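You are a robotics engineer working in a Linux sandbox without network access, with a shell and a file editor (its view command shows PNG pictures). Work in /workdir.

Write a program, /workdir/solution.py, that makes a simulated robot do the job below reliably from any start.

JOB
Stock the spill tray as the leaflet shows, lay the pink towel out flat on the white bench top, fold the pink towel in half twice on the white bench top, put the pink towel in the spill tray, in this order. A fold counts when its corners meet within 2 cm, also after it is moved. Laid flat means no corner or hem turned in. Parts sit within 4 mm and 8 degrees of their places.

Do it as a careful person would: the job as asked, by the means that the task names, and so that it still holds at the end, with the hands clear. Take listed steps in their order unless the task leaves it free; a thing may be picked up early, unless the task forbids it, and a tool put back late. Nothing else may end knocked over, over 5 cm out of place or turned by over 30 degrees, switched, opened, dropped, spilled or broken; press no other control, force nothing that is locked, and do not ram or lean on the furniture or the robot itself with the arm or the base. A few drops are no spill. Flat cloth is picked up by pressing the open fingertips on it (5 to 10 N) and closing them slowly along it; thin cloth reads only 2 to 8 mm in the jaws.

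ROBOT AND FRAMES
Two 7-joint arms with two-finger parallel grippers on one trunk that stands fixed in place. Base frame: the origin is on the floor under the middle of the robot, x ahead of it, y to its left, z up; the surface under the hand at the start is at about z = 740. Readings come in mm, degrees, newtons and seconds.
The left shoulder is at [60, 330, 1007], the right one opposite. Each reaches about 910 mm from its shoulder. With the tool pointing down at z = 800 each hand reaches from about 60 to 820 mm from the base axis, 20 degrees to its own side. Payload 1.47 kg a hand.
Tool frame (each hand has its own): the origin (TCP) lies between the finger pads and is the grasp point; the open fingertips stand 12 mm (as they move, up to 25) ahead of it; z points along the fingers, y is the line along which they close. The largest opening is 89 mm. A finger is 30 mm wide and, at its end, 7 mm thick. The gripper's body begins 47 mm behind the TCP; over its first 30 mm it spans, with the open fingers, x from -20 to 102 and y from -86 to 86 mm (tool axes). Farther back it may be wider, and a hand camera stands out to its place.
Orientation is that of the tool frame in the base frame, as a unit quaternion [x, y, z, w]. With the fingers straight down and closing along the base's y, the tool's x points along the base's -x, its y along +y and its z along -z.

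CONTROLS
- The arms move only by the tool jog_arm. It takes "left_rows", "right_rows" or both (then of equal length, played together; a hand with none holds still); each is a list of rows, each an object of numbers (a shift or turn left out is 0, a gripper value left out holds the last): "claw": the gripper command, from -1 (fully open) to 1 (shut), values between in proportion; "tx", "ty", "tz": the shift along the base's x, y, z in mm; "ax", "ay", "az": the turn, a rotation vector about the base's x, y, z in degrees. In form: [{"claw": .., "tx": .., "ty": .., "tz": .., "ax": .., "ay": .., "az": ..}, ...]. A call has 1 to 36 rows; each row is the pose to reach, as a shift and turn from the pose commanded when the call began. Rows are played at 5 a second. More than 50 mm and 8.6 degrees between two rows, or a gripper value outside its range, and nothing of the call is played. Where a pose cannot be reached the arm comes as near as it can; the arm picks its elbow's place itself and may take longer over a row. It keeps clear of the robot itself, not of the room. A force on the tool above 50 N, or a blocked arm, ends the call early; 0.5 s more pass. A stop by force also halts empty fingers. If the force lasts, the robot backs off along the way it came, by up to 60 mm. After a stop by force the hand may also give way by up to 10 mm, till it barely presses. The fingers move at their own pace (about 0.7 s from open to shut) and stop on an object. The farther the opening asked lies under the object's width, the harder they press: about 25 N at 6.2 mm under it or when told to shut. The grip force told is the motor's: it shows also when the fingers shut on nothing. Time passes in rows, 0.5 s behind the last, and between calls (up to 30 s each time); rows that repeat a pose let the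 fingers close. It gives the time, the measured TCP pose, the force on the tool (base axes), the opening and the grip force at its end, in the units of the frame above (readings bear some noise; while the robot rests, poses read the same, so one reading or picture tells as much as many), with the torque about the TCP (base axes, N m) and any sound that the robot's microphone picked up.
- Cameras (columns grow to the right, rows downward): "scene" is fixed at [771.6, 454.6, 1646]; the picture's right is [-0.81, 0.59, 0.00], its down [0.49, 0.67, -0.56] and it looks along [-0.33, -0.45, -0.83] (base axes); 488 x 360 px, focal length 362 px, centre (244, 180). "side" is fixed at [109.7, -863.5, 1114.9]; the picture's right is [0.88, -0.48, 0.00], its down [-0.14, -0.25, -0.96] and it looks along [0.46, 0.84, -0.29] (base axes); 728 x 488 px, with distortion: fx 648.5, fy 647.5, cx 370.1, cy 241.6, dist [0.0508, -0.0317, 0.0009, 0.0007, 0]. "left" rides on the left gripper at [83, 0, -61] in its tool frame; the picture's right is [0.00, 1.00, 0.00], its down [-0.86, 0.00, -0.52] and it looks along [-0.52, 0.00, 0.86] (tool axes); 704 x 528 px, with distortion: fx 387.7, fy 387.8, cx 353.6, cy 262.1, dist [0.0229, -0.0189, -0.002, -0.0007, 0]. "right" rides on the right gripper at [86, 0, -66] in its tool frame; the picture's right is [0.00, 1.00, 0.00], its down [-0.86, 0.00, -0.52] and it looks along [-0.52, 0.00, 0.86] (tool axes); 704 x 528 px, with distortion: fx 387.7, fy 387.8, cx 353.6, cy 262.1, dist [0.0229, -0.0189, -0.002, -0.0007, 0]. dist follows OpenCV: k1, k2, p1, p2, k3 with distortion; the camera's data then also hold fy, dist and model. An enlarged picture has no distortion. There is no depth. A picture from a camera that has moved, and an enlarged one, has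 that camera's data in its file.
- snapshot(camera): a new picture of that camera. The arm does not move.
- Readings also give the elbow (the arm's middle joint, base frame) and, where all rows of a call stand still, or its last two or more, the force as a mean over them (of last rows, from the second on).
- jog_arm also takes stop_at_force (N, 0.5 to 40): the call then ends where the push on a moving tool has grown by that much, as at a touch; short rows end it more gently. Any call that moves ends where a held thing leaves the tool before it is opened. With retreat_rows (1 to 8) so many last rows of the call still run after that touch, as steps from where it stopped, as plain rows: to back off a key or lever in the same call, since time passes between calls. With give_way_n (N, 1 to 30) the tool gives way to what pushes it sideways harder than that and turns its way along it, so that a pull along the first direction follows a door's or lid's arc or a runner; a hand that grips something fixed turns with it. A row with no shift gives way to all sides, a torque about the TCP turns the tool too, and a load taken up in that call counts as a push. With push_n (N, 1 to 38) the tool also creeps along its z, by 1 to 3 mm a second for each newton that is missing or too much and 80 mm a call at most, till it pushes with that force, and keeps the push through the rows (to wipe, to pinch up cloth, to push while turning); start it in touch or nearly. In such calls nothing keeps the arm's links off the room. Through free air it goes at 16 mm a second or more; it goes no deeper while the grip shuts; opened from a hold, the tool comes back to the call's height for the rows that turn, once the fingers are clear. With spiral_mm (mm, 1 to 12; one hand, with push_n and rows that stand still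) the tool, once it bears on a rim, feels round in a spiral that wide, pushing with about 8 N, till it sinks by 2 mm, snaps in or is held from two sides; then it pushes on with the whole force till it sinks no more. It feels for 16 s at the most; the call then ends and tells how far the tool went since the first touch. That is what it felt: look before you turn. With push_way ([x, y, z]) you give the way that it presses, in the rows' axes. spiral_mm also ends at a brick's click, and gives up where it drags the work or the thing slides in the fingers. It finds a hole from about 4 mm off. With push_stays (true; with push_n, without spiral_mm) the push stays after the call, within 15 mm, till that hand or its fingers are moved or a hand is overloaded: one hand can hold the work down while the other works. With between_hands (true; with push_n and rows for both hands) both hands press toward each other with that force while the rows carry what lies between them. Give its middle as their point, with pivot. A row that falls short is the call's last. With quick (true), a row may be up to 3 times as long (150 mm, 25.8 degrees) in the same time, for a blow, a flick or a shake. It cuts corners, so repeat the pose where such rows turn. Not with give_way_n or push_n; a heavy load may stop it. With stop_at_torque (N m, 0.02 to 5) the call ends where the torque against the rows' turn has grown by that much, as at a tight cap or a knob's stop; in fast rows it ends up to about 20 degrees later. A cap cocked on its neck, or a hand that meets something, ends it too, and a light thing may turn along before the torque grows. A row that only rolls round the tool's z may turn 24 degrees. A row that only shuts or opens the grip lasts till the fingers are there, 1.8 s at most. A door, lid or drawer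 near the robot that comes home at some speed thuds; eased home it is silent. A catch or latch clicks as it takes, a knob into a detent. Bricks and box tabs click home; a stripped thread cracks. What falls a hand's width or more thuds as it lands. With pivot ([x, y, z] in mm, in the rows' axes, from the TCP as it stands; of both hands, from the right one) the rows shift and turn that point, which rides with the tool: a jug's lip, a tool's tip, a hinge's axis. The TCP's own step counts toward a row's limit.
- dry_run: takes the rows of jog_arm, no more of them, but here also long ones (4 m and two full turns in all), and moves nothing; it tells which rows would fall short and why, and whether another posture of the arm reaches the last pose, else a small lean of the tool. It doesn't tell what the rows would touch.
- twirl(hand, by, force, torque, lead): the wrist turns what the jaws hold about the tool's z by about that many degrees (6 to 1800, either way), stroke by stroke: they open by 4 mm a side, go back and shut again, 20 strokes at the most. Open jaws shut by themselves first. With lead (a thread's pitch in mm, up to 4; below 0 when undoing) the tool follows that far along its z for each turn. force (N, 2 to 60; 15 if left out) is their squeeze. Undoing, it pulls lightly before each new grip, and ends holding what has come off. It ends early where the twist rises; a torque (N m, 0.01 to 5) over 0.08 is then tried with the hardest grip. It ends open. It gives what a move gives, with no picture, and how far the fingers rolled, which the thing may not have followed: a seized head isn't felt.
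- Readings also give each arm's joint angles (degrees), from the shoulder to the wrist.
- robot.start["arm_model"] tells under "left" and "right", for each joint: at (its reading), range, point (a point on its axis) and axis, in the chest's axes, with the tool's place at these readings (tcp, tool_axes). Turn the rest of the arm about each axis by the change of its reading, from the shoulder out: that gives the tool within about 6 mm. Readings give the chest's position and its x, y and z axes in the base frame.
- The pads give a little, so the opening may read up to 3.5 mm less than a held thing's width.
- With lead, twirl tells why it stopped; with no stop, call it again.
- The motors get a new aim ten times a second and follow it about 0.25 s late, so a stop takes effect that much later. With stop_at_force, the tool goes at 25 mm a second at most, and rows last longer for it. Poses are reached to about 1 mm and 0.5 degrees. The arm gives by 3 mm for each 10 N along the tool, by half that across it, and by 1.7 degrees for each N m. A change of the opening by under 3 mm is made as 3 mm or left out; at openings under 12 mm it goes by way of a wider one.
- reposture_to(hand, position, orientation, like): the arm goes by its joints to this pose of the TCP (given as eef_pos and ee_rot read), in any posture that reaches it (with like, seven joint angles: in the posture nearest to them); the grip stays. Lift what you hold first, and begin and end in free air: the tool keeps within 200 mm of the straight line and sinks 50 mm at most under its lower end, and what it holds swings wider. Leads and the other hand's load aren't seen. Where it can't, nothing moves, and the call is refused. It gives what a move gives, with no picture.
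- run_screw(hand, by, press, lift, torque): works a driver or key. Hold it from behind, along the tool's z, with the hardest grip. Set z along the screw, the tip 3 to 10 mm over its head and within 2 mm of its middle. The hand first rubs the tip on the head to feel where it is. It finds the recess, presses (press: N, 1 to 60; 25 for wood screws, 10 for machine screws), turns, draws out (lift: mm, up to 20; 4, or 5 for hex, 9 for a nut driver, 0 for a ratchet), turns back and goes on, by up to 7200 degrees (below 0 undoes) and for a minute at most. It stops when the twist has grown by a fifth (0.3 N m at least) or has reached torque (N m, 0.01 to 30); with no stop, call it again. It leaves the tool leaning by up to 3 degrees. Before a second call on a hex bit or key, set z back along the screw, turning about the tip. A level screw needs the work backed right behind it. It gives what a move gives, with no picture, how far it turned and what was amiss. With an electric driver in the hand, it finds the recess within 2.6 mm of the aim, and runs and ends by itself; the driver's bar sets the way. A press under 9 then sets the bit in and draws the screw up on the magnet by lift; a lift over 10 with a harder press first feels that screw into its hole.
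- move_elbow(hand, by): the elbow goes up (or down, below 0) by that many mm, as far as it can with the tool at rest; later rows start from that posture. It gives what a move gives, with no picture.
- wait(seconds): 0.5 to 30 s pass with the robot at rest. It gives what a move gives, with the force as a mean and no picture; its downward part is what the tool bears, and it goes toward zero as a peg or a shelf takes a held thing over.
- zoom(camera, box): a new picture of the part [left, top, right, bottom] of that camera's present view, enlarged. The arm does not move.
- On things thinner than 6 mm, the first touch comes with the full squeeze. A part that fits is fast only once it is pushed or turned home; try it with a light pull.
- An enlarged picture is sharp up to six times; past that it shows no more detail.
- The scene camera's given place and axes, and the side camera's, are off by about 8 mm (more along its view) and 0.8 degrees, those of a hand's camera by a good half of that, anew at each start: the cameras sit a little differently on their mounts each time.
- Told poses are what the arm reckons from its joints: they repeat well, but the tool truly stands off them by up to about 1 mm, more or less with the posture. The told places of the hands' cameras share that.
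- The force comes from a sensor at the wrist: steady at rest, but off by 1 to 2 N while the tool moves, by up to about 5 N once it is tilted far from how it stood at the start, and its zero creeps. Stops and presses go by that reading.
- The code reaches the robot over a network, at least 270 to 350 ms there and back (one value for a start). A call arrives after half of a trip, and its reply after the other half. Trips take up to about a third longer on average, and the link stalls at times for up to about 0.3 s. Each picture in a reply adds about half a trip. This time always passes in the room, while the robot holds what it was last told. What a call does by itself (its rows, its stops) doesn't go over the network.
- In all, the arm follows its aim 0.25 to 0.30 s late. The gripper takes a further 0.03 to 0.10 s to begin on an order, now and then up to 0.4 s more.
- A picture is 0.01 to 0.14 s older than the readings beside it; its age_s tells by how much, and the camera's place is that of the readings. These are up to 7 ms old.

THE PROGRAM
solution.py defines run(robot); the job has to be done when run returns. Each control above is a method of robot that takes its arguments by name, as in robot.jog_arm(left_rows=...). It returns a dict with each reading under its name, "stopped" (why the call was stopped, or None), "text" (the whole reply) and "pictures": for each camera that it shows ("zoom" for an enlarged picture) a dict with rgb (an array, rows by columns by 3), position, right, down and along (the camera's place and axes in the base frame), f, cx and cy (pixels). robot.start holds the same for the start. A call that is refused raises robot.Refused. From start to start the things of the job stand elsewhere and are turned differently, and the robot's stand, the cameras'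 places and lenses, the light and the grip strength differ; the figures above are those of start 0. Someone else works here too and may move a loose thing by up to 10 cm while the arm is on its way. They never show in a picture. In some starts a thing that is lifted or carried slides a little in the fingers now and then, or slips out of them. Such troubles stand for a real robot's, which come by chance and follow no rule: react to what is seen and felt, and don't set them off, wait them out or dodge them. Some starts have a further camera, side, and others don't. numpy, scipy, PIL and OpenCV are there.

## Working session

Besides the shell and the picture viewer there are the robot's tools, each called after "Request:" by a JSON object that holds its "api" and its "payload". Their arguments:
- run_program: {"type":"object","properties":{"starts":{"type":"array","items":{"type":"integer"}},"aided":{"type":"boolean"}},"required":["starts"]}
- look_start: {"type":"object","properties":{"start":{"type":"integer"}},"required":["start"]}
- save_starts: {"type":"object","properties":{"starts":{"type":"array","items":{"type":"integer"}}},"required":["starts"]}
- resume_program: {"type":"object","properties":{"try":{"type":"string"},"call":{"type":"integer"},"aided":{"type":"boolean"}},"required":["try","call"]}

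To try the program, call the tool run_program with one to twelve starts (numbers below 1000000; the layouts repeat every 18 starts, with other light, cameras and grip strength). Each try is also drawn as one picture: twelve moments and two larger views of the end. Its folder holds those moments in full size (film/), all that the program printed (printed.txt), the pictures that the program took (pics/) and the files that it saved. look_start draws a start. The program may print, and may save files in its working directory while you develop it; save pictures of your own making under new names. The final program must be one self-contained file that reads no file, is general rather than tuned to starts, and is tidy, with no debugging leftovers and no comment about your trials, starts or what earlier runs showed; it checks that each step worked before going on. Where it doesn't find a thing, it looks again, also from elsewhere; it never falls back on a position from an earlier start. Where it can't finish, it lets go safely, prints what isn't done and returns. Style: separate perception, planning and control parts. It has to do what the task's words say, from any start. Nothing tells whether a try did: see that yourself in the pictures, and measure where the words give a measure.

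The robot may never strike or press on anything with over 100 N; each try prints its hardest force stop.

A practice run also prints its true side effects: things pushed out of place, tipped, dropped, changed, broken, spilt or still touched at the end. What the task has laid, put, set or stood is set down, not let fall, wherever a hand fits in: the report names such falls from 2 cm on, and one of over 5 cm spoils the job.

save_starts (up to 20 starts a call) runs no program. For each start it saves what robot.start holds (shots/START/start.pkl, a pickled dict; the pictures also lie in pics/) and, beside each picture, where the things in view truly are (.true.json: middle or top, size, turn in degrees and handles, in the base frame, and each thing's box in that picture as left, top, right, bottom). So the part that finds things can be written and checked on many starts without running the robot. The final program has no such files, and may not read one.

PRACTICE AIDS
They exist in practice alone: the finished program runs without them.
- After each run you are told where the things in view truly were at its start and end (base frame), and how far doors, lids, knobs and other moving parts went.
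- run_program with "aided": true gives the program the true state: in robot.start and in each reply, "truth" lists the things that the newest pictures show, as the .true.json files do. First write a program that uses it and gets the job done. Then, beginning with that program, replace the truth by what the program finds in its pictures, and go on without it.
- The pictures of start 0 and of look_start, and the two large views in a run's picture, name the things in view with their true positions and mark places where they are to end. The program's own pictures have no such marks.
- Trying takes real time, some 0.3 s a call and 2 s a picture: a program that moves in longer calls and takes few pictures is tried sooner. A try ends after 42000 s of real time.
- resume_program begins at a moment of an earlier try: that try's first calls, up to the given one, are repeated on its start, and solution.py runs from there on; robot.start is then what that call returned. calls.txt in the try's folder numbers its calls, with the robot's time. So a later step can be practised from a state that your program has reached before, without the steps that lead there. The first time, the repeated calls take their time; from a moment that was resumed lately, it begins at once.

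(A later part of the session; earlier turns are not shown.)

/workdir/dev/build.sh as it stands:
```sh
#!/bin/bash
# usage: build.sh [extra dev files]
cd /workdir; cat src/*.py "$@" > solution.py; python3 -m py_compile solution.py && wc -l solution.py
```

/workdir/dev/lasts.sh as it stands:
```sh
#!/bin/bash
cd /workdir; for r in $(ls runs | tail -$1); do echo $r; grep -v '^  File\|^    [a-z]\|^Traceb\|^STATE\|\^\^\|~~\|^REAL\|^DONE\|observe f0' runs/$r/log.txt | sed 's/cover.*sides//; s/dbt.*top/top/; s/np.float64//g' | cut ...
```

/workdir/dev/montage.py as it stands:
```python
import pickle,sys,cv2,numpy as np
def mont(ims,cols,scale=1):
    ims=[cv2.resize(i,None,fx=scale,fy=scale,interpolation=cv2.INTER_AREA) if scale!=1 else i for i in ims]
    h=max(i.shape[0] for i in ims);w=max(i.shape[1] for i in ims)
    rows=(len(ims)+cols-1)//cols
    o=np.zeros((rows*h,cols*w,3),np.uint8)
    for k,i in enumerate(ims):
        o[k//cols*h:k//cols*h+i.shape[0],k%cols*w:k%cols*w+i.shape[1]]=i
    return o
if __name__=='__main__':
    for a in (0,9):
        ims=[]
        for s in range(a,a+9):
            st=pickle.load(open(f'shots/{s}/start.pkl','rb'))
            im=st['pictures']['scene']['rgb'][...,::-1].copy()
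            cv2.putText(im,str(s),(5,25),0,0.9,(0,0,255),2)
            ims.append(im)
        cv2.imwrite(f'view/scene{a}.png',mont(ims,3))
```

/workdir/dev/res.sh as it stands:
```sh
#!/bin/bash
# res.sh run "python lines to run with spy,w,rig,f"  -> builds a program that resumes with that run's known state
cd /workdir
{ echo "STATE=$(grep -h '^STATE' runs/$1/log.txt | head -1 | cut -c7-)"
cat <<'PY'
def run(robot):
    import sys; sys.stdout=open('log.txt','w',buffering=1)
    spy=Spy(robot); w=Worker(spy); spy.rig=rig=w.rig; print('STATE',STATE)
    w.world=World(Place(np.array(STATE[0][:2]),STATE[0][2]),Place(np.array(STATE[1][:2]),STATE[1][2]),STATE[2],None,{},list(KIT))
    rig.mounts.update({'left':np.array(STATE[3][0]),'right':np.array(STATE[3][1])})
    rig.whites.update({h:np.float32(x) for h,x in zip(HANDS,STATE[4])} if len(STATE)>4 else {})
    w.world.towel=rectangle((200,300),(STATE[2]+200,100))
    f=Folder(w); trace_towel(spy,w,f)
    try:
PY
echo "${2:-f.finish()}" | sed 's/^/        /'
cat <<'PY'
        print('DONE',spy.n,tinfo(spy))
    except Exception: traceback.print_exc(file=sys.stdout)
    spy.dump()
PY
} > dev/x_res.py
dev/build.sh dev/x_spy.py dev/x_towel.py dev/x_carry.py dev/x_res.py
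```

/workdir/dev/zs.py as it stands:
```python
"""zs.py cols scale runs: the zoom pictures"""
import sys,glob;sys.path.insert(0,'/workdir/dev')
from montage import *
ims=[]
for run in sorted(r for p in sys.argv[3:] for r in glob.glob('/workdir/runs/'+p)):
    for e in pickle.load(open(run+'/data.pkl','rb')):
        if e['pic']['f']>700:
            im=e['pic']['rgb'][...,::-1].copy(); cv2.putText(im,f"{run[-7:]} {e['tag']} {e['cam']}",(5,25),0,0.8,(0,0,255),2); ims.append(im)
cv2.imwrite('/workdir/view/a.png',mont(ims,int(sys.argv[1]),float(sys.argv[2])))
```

View /workdir/view/a.png

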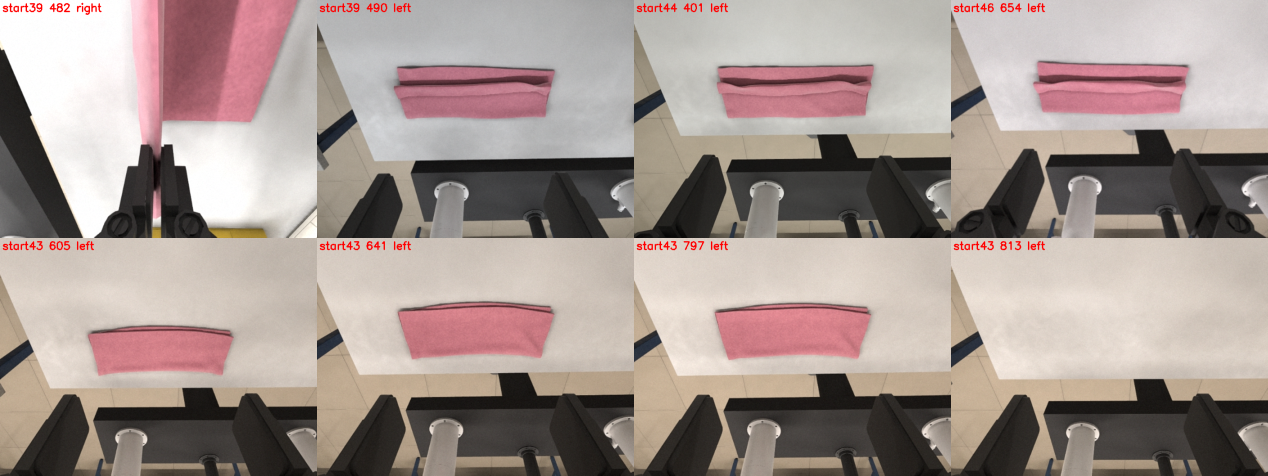

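```bash
cd /workdir && sed -n '/^STATE/,$p' runs/082_start47/log.txt | grep -B2 -A2 "stopped" | sed 's/cover.*mid/mid/; s/dbt.*//' | cut -c1-220 | head -16; dev/res.sh 048_start10 "H=f.hands; f.folds=0
for take in [(3,5,8,32.),(3,5,8,36.),(3,5,8,40.),(3,5,12,36.),(3,5,4,36.),(3,5,16,36.),(3,5,10,28.),(-3,5,0,58.)]:
    c=H.observe(0); fold=replace(FOLDS[0],take=take,pinch=Pinch(take[3],7.,1,1.0)); st,_,_=folding(Room(w.world),c,fold); print('VAR',take)
    try: st=H.take_edge(c,st,fold)
    except Mishap: continue
    rig.follow(stepping(st,[(-25,50,8,SHUT)]),70); print('   ',spy.local(st),[rig.opening(h) for h in HANDS])
    for h in HANDS: rig.call('zoom',camera=h,box=[232,150,472,420])
    rig.follow(stepping(st,[(-25,10,8,SHUT)]),70); H.release(HANDS,70)" >/dev/null
```

```text
TOWEL from 173
  [178 t365] observe f0 mid [327  26] ang -17 sides [212 162 226  68] mis [208  52  51] 
  [185] stopped: stopped in row 13 (right hand): the force on the tool passed its limit at 63 N (the readin
  [186] take {'left': '1@21', 'right': '2@19'} {'l': 5.9, 'r': 5.9}
  [187] stopped: stopped in row 1 (right hand): the force on the tool passed its limit at 251 N (the readin
  [187] carry LOST {'l': (5.9, array([394., -51., 770.]), array([ 408.,  160., 1160.])), 'r': (4.5, array([265., -50., 769.]), array([ 408.,  -30., 1160.]))}
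  MISHAP 
--
  [488 t1129] shake_out 
  [491 t1134] observe f0 mid [446 216] ang 9 sides [450  33 435   9] mis [267 109   9] 
  [498] stopped: stopped in row 11 (left hand): the held thing left the tool; the commanded pose is now the
  [499] take {'left': '0@15', 'right': '2@15'} {'l': 4.5, 'r': 4.8}
  [514 t1178] stretch ('span', 442, 'side', 1.0)
--
  [690 t1655] stretch ('span', 424, 'side', -1.0)
  [702 t1683] observe f0 mid [352 195] ang -2 sides [462  58 427   7] mis [269  64  33] 
```

Request:
{"api": "resume_program", "payload": {"try": "048_start10", "call": 335, "aided": true}}

```text
start 10: the program ran to its end; ended at 988 s after 97 calls; force stops 0; side effects: none; picture: runs/083_start10/film.png
truly, at the start (base frame, mm): spill tray middle [552.0, -402.0, 756.0], turned 26.0 degrees; disinfectant bottle middle [763.0, 202.0, 796.0], turned -31.0 degrees; absorbent shaker middle [660.0, 171.0, 785.0], turned 12.0 degrees; glove pack middle [433.0, 369.0, 782.0], turned -27.0 degrees; waste bag roll middle [824.0, 286.0, 787.0], turned -118.0 degrees; wipe pack middle [688.0, 39.0, 777.0], turned -21.0 degrees; pink towel middle [449.0, -66.0, 760.0], its own corners [[476.0, -41.0, 743.0], [507.0, -177.0, 743.0], [361.0, -170.0, 743.0], [433.0, -14.0, 794.0]], 32% lying open; white bench top top [678.0, -130.0, 740.0], turned -90.0 degrees; spill tray top [566.0, -433.0, 744.0], turned 26.0 degrees
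truly, at the end (base frame, mm): spill tray middle [552.0, -402.0, 756.0], turned 26.0 degrees; disinfectant bottle middle [423.0, -354.0, 800.0], turned -64.0 degrees; absorbent shaker middle [472.0, -332.0, 789.0], turned -24.0 degrees; glove pack middle [517.0, -309.0, 786.0], turned -154.0 degrees; waste bag roll middle [554.0, -291.0, 791.0], turned -152.0 degrees; wipe pack middle [596.0, -272.0, 781.0], turned -65.0 degrees; pink towel middle [444.0, 136.0, 743.0], its own corners [[572.0, 330.0, 745.0], [588.0, -46.0, 747.0], [311.0, -54.0, 742.0], [301.0, 316.0, 730.0]], 100% lying open; white bench top top [678.0, -130.0, 740.0], turned -90.0 degrees; spill tray top [566.0, -433.0, 744.0], turned 26.0 degrees
```

```bash
cd /workdir; dev/lasts.sh 1 | sed 's/; the commanded.*//'; python dev/zs.py 8 0.25 $(ls runs | tail -1)
```

```text
083_start10
VAR (3, 5, 8, 32.0)
  [10] take {'left': '3@45', 'right': '2@46'} {'l': 4.4, 'r': 4.4}
    {'l':[[-265,-44,2],[-12,-39,46]],'r':[[-268,48,4],[-9,42,44]]} [4.4, 4.4]
VAR (3, 5, 8, 36.0)
  [29] take {'left': '3@45', 'right': '2@47'} {'l': 6.0, 'r': 4.8}
    {'l':[[-263,-44,2],[-10,-37,47]],'r':[[-265,49,4],[-12,41,46]]} [4.8, 4.4]
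VAR (3, 5, 8, 40.0)
  [48] take {'left': '3@46', 'right': '2@47'} {'l': 4.8, 'r': 4.8}
    {'l':[[-264,-43,2],[-10,-39,48]],'r':[[-266,49,4],[-11,42,46]]} [4.8, 4.4]
VAR (3, 5, 12, 36.0)
  [67] take {'left': '3@46', 'right': '2@47'} {'l': 4.4, 'r': 4.4}
    {'l':[[-266,-46,2],[-9,-36,41]],'r':[[-267,49,4],[-12,42,48]]} [4.4, 4.4]
VAR (3, 5, 4, 36.0)
  [86] take {'left': '3@46', 'right': '2@48'} {'l': 4.8, 'r': 4.8}
    {'l':[[-264,-46,2],[-8,-38,44]],'r':[[-265,49,4],[-11,41,45]]} [4.8, 4.4]
TypeError: cannot unpack non-iterable NoneType object
```

View /workdir/view/a.png

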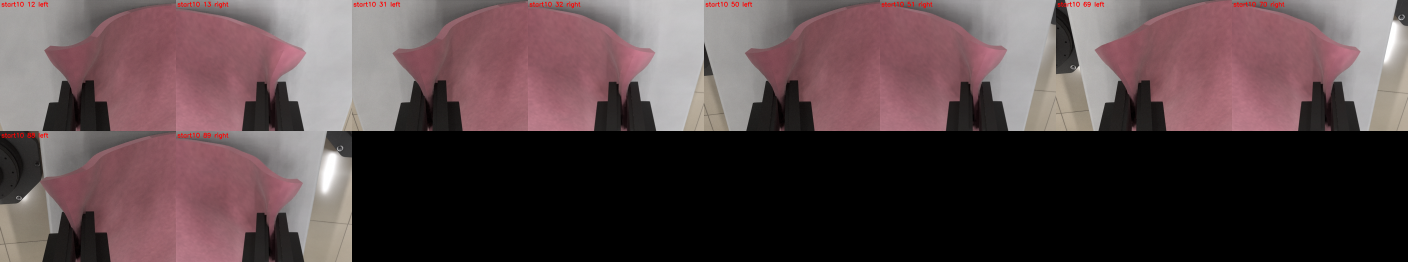

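```bash
cd /workdir && wc -l src/*.py dev/*.py dev/*.sh | tail -70 && cat dev/build.sh && cat src/z_run.py
```

```text
    15 dev/cover.py
    13 dev/crop.py
    13 dev/dec.py
    19 dev/ds.py
     4 dev/ed.py
    14 dev/f1.py
    18 dev/feas.py
    25 dev/fp.py
    10 dev/held.py
     5 dev/l.py
    16 dev/lay.py
     9 dev/m2.py
     8 dev/m3.py
    42 dev/mc.py
    11 dev/mkset.py
    18 dev/montage.py
    21 dev/obs.py
     8 dev/rcrop.py
    12 dev/show.py
    22 dev/sq.py
    13 dev/t1.py
    20 dev/t10.py
    27 dev/t11.py
    15 dev/t12.py
    11 dev/t13.py
     8 dev/t14.py
    25 dev/t15.py
    11 dev/t16.py
     9 dev/t17.py
    11 dev/t18.py
    16 dev/t19.py
    26 dev/t2.py
    37 dev/t3.py
    17 dev/t4.py
    26 dev/t5.py
    14 dev/t6.py
    13 dev/t7.py
    15 dev/t8.py
    10 dev/t9.py
     6 dev/tc.py
    33 dev/why.py
    25 dev/x_all.py
    50 dev/x_carry.py
    99 dev/x_carry_old.py
    31 dev/x_e1.py
    30 dev/x_e2.py
    20 dev/x_e3.py
    32 dev/x_e4.py
    21 dev/x_e5.py
    19 dev/x_e6.py
    39 dev/x_gather.py
    40 dev/x_loop.py
    21 dev/x_res.py
    10 dev/x_rs.py
    60 dev/x_spy.py
    10 dev/x_stock.py
   101 dev/x_towel.py
    65 dev/x_tw.py
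    10 dev/x_var.py
     8 dev/zooms.py
     9 dev/zs.py
     3 dev/build.sh
     2 dev/last.sh
     2 dev/lasts.sh
     3 dev/lg.sh
    23 dev/res.sh
     3 dev/tl.sh
     6 dev/v12.sh
     2 dev/var.sh
  4022 total
#!/bin/bash
# usage: build.sh [extra dev files]
cd /workdir; cat src/*.py "$@" > solution.py; python3 -m py_compile solution.py && wc -l solution.py


# ======================================================================================
# The job as a whole
# ======================================================================================

def clear_hands(worker):
    """Set down whatever the hands still hold, let go of it, and take them out of the way."""
    rig = worker.rig
    for hand in HANDS:
        if rig.is_gripping(hand):
            rig.move(hand, rig.pose(hand).at_z(LAY_Z), stop_at_force=3, speed=25)
        rig.grip({hand: min(rig.opening(hand) + 30, FULL_OPENING)})
    for hand in HANDS:
        worker.park(hand)


def run(robot):
    worker = Worker(robot)
    stocker, folder = Stocker(worker), Folder(worker)
    try:
        worker.survey()
        for item in KIT:
            stocker.stock(item)
        folder.finish()
        print("Done: the tray is stocked, and the folded towel lies in it.")
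    except (Trouble, robot.Refused) as trouble:
        undone = [f"put the {item.name} in its pocket" for item in KIT if item not in worker.world.stocked]
        print(f"Stopped: {trouble}. Not done: {'; '.join(undone + folder.steps_left())}.")
    clear_hands(worker)
```

```bash
cd /workdir && cat src/r_towel.py
```

```text
# ======================================================================================
# The job: the towel
# ======================================================================================

EMPTY_READING = 2.0
FOUR_LAYERS_READING = 7.5
THICKEST_READING = 24.0
TAUT_FORCE = 0.7
DIAGONAL_SPAN = 385.0
SURE = -4.0
MOST_GOES = 30


class Mishap(Exception):
    """The towel was not as expected, or was missed or lost."""


class TowelHands:
    """Looking at the towel, and taking, moving and letting go of it."""

    def __init__(self, worker):
        self.worker, self.rig, self.world = worker, worker.rig, worker.world
        self.pinched_at = {}

    def observe(self, folds=0):
        """The whole towel, seen from above."""
        for attempt in range(8):
            if self.world.towel is None:
                self.search()
            box = cv2.boxPoints(cv2.minAreaRect(self.world.towel.astype(np.float32)))
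            level = (self.world.levels_at(box.mean(0)) + [BENCH_Z])[0]
            middle = at_height(box.mean(0), level)
            hand = "left" if middle[1] > -110 else "right"
            easy = middle_yaw(hand, middle)
            yaw = easy + wrap(bearing(min(box[1] - box[0], box[2] - box[1], key=norm)) - easy, 180)
            pose = viewing(hand, middle, 430 + 25 * (attempt // 2), yaw + 30 * (attempt // 3), slant=24)
            cloth = spot_cloth(self.worker.look_from_above(hand, pose), 2 ** folds * TOWEL_LAYER, level)
            self.world.towel = cloth and hull_of(cloth.outline)
            if cloth and cloth.is_whole and (norm(cloth.middle - middle[:2]) < 70 or attempt > 1):
                return cloth
        raise Trouble("the towel could not be seen as a whole")

    def search(self):
        for hand in HANDS:
            cloths = [cloth for cloth in map(spot_cloth, self.worker.sweep(hand)) if cloth and cloth.cover > 0.12]
            if cloths:
                self.world.towel = hull_of(max(cloths, key=lambda cloth: cloth.cover).outline)
                return
        raise Trouble("the towel was not found")

    def holding(self):
        return [hand for hand in HANDS if EMPTY_READING < self.rig.opening(hand) < THICKEST_READING]

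    def approach(self, poses):
        """Bring these hands over their poses, open; the other one stays out of the way."""
        for hand in HANDS:
            if hand not in poses:
                self.worker.park(hand)
        for hand, pose in poses.items():
            self.worker.swing_over(hand, pose.shifted(-6 * (len(poses) - 1) * pose.lean), elbow_out=True)
        if self.rig.follow({hand: [hovering(pose)] for hand, pose in poses.items()},
                           openings=dict.fromkeys(poses, FULL_OPENING)):
            raise Mishap

    def check_place(self, cloth, poses, layers):
        """How far from where it was seen each hand finds the towel, from just over its pose."""
        self.approach(poses)
        shifts = {}
        for hand, pose in poses.items():
            near = spot_cloth(self.rig.look(hand), layers * TOWEL_LAYER)
            shifts[hand] = near and near.shift_from(cloth, pose.pos[:2])
            if shifts[hand] is None:
                raise Mishap
        return shifts

    def take(self, cloth, poses, pinch):
        """Pinch the towel, if it still lies as it was seen."""
        shifts = self.check_place(cloth, poses, pinch.layers)
        self.pinch({hand: pose.shifted(shifts[hand]) for hand, pose in poses.items()}, pinch)

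    def take_edge(self, cloth, spines, fold):
        """Pinch an edge for folding, if it still lies as it was seen. Returns the spots as they were found."""
        def poses():
            return {hand: spine.pose(*fold.take) for hand, spine in spines.items()}

        spines = in_step(spines, self.check_place(cloth, poses(), fold.pinch.layers))
        self.pinch(poses(), fold.pinch)
        return spines

    def pinch(self, poses, pinch):
        """Press the open fingertips on the cloth and close them slowly along it."""
        openings = [pinch.opening] * 10 + list(np.arange(pinch.opening - 4, 11.9, -4)) + [0.0] * 4
        self.rig.follow({hand: [pose.shifted(-(20 + 2 * pinch.layers) * pose.axes[:, 2])] for hand, pose in poses.items()},
                        speed=150, openings=dict.fromkeys(poses, pinch.opening))
        self.rig.press(poses, openings, pinch.push)
        self.rig.grip(dict.fromkeys(poses, 0.0))
        self.pinched_at = poses
        if not all(pinch.least < self.rig.opening(hand) < THICKEST_READING for hand in poses):
            self.release(poses, pinch.opening)
            raise Mishap

    def scoop(self, cloth, spine):
        """Slide a finger of the right hand under the folded towel's fold, and shut on all its layers."""
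        spine = spine.shifted(self.check_place(cloth, {"right": spine.pose(*SCOOP[0])}, 4)["right"])
        self.pinched_at = {}
        self.rig.move("right", spine.pose(*SCOOP[0]), opening=SCOOP[0][3])
        self.worker.swing_over("left", steadying(spine), elbow_out=True)
        self.rig.move("left", steadying(spine).shifted(100 * UP), steadying(spine).shifted(10 * UP),
                      opening=STEADYING_OPENING, speed=150)
        self.rig.hold_down("left", 8.0)
        self.rig.move("right", *spine.poses(SCOOP[1:]), speed=40)
        self.rig.play({"right": spine.poses(CLAMP + CLAMP[-1:])}, [step[3] for step in CLAMP[:-1]] + [0.0, 0.0], repeat=2)
        self.worker.park("left")
        if not FOUR_LAYERS_READING < self.rig.opening("right") < THICKEST_READING:
            self.rig.move("right", *spine.poses(SCOOP[::-1]), opening=SCOOP[0][3], speed=40)
            self.leave(["right"])
            raise Mishap
        return spine

    def follow_edge(self, cloth, spines, expected, layers):
        """How far the towel's edge has been drawn along at each hand's spot of it, since it was seen."""
        shifts = {}
        for hand, spine in spines.items():
            edge = cloth.edge_near(spine.pos[:2], spine.way)
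            now = spot_cloth(self.rig.look(hand), layers * TOWEL_LAYER)
            if now:
                rough = now.edge_near(edge + expected, spine.way) - edge
                fine = now.shift_from(replace(cloth, outline=cloth.outline + rough), edge + rough + 35 * spine.way, 30)
                if fine is not None:
                    shifts[hand] = rough + fine
        if not shifts:
            raise Mishap
        return shifts

    def let_go(self, spines, steps):
        """Open the fingers that have laid the towel down by these steps."""
        steps = letting_go(steps)
        self.rig.play({hand: [leaning_out(hand, pose) for pose in spine.poses(steps)] for hand, spine in spines.items()},
                      [step[3] for step in steps], repeat=2)
        self.leave(spines)

    def carry(self, paths, speed=120.0):
        if self.rig.follow(paths, speed) or not set(paths) <= set(self.holding()):
            raise Mishap

    def release(self, hands, opening):
        """Open the fingers slowly, and lift them off the towel."""
        self.rig.open_slowly(hands, opening)
        self.leave(hands)

    def smooth_down(self, hands, drifts=None):
        """Let go with the fingertips lightly on the cloth, so that they smooth out the pleat of the pinch."""
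        self.rig.press(hands, [0.0] * 3 + list(np.linspace(14.0, 62.0, 10)), 2.5, drifts)
        self.leave(hands)

    def leave(self, hands):
        poses = {hand: self.rig.pose(hand) for hand in hands}
        self.rig.follow({hand: [drawn_in(hand, pose.shifted(shift)) for shift in (40 * UP, at_height(-2 * pose.lean, 110))]
                         for hand, pose in poses.items()}, speed=100)

    def stretch(self, room, hold, span):
        """Draw the hands apart till the hanging towel is taut between them. Returns their distance."""
        def pull():
            return (self.rig.force("right")[1] - self.rig.force("left")[1]) / 2

        slack = pull()
        while pull() - slack < TAUT_FORCE and span < 440:
            span += 9.0
            self.carry(hold.paths([hanging(room, span)] * 3))
        return span - max(pull() - slack - 1.0, 0.0) / 0.35

    def put_back(self, hands):
        """Take what these hands still hold back to where they pinched it."""
        self.rig.follow({hand: [self.pinched_at[hand].shifted(z * UP) for z in (40, 4)] for hand in hands}, 120)
        self.smooth_down(hands)

    def trail(self, room, hand):
        """Hang the towel from one hand and draw it out on the bench; the other hand lets go."""
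        self.rig.grip({OTHER[hand]: FULL_OPENING})
        self.worker.park(OTHER[hand])
        path = trailing(room, hand, self.rig.pose(hand))
        self.world.towel = hull_of([pose.pos[:2] + aside for pose in path[-4:] for aside in ([-60, 0], [60, 0])])
        for pose in path:
            if self.rig.opening(hand) > EMPTY_READING:
                self.rig.move(hand, pose, speed=130)
        self.release([hand], TIP_PINCH.opening)


class Folder:
    """Takes the towel through its steps, going back to spreading it whenever its shape is not as it should be."""

    def __init__(self, worker):
        self.worker, self.rig, self.world = worker, worker.rig, worker.world
        self.hands = TowelHands(worker)
        self.folds = None
        self.fold_faces = None
        self.notes = []
        self.poor_passes = 0

    def finish(self):
        for _ in range(MOST_GOES):
            cloth = self.hands.observe(self.folds or 0)
            if self.folds:
                self.notes = [(corner, SURE) for corner in self.loose_corners(cloth)]
            if self.folds is None or not cloth.has_folds(self.folds):
                self.folds = 0 if cloth.has_folds(0) else None
            if self.folds == 2:
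                self.world.tray = self.worker.find_tray()
                if outside_by(self.world.well, cloth.outline).max() < 6:
                    return
            room = Room(self.world)
            try:
                step = {0: self.fold, 1: self.fold, 2: self.put_in_tray}.get(self.folds)
                if step is None or not step(room, cloth):
                    self.spread(room, cloth)
            except (Mishap, self.rig.robot.Refused):
                self.recover(room)
        raise Trouble("the towel would not lie as it should")

    def loose_corners(self, cloth):
        """Where the folded towel's own corners lie on each other."""
        return cloth.side_facing(-self.fold_faces)[self.folds - 1:2]

    def steps_left(self):
        steps = ["lay the towel out flat", "fold it in half", "fold it in half again", "put it in the tray"]
        return steps[0 if self.folds is None else self.folds + 1:]

    def recover(self, room):
        """Let go of the towel: where it was taken, if it has not come far from there, or else drawn out."""
        holding = self.hands.holding()
        for hand in set(HANDS) - set(holding):
            self.rig.grip({hand: FULL_OPENING})
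            self.worker.park(hand)
        if holding and all(hand in self.hands.pinched_at and self.rig.pose(hand).pos[2] < 920 for hand in holding):
            self.hands.put_back(holding)
        elif holding:
            self.trail(room, holding[0])

    def spread(self, room, cloth):
        """Make one move toward a flat towel. Trailed by a corner, it shows the opposite one; hung by those two,
        it lies as two triangles; and hung by one side, it can be laid flat."""
        pinch = TOP_PINCH if cloth.is_doubled else TIP_PINCH
        hold = choose_hold(room, cloth, self.notes, pinch) if self.poor_passes < 4 and cloth.cover > 0.29 else None
        if hold is None:
            self.shake_out(room, cloth, pinch)
        else:
            self.poor_passes += 1.0 if cloth.cover < 0.85 else 0.5
            self.draw_out(room, cloth, hold, pinch)

    def draw_out(self, room, cloth, hold, pinch):
        """Hang the towel taut between two tips and draw it out on the bench."""
        self.notes = self.notes + [(pose.pos[:2], 1.0) for pose in hold.pinches.values()]
        self.hands.take(cloth, hold.pinches, pinch)
        lines = hold.lifting(room)
        self.hands.carry(hold.paths(lines), 150)
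        self.hands.pinched_at = {}
        span = self.hands.stretch(room, hold, lines[-1].span)
        diagonal = span > DIAGONAL_SPAN
        if diagonal:
            hold = replace(hold, side=-1.0)
        plan = laying(room, hold, span)
        if plan is None:
            raise Mishap
        there, drawing = plan
        self.hands.carry(hold.paths(there), 100)
        self.world.towel = hull_of([line.spot(hand)[:2] for line in (drawing[0], drawing[-1]) for hand in HANDS])
        self.hands.carry(hold.paths(drawing))
        self.notes = [(self.rig.pose(hand).pos[:2], SURE if diagonal else 1.2) for hand in HANDS]
        self.rig.follow({hand: [self.rig.pose(hand).at_z(LAY_Z - 3)] for hand in HANDS}, speed=60)
        self.hands.smooth_down(HANDS, {hand: 0.4 * hold.outward(hand) for hand in HANDS})

    def shake_out(self, room, cloth, pinch):
        """Hang the towel from one spot of its top layer and trail it along the bench."""
        choice = choose_spot(room, cloth, self.notes, pinch)
        if choice is None:
            raise Trouble("no hand can get at the towel")
        hand, pose = choice
        self.notes = self.notes + [(pose.pos[:2], 3.0)]
        self.hands.approach({hand: pose})
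        self.hands.pinch({hand: pose}, pinch)
        self.trail(room, hand)

    def trail(self, room, hand):
        self.hands.trail(room, hand)
        self.notes, self.poor_passes = [], 0

    def fold(self, room, cloth):
        """Take one edge of the towel onto the opposite one. False if it does not lie where that can be done."""
        fold = FOLDS[self.folds]
        plan = folding(room, cloth, fold)
        if plan is None:
            return False
        starts, goals, drawn = plan
        starts = self.hands.take_edge(cloth, starts, fold)
        self.hands.carry({hand: [starts[hand].pose(*RAISE_EDGE)] + goals[hand].shifted(drawn).poses(fold.draw_back)
                          for hand in HANDS}, 70)
        goals = in_step(goals, self.hands.follow_edge(cloth, goals, drawn, fold.pinch.layers))
        self.hands.carry(stepping(goals, fold.turn_over), 70)
        self.hands.let_go(goals, fold.turn_over)
        self.folds, self.fold_faces, self.notes = self.folds + 1, -goals["left"].way, []
        self.world.towel = hull_of(np.vstack([rectangle((90, 90), goal.pos[:2] - 60 * goal.way) for goal in goals.values()]))
        return True

    def put_in_tray(self, room, cloth):
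        """Lift the folded towel by its fold and lay it in the tray's well. False if it does not lie for that."""
        plan = into_tray(room, cloth, self.fold_faces)
        if plan is None:
            return False
        start, goal = self.hands.scoop(cloth, plan[0]), plan[1]
        up, down = ([leaning_out("right", pose) for pose in poses] for poses in (start.poses(LIFT), goal.poses(LAY)))
        self.hands.carry({"right": up + swinging(up[-1], down[0]) + down[:2]}, 100)
        self.world.towel = self.world.well
        self.hands.carry({"right": down[2:]}, 70)
        self.hands.let_go({"right": goal}, LAY)
        self.fold_faces = goal.way
        return True
```

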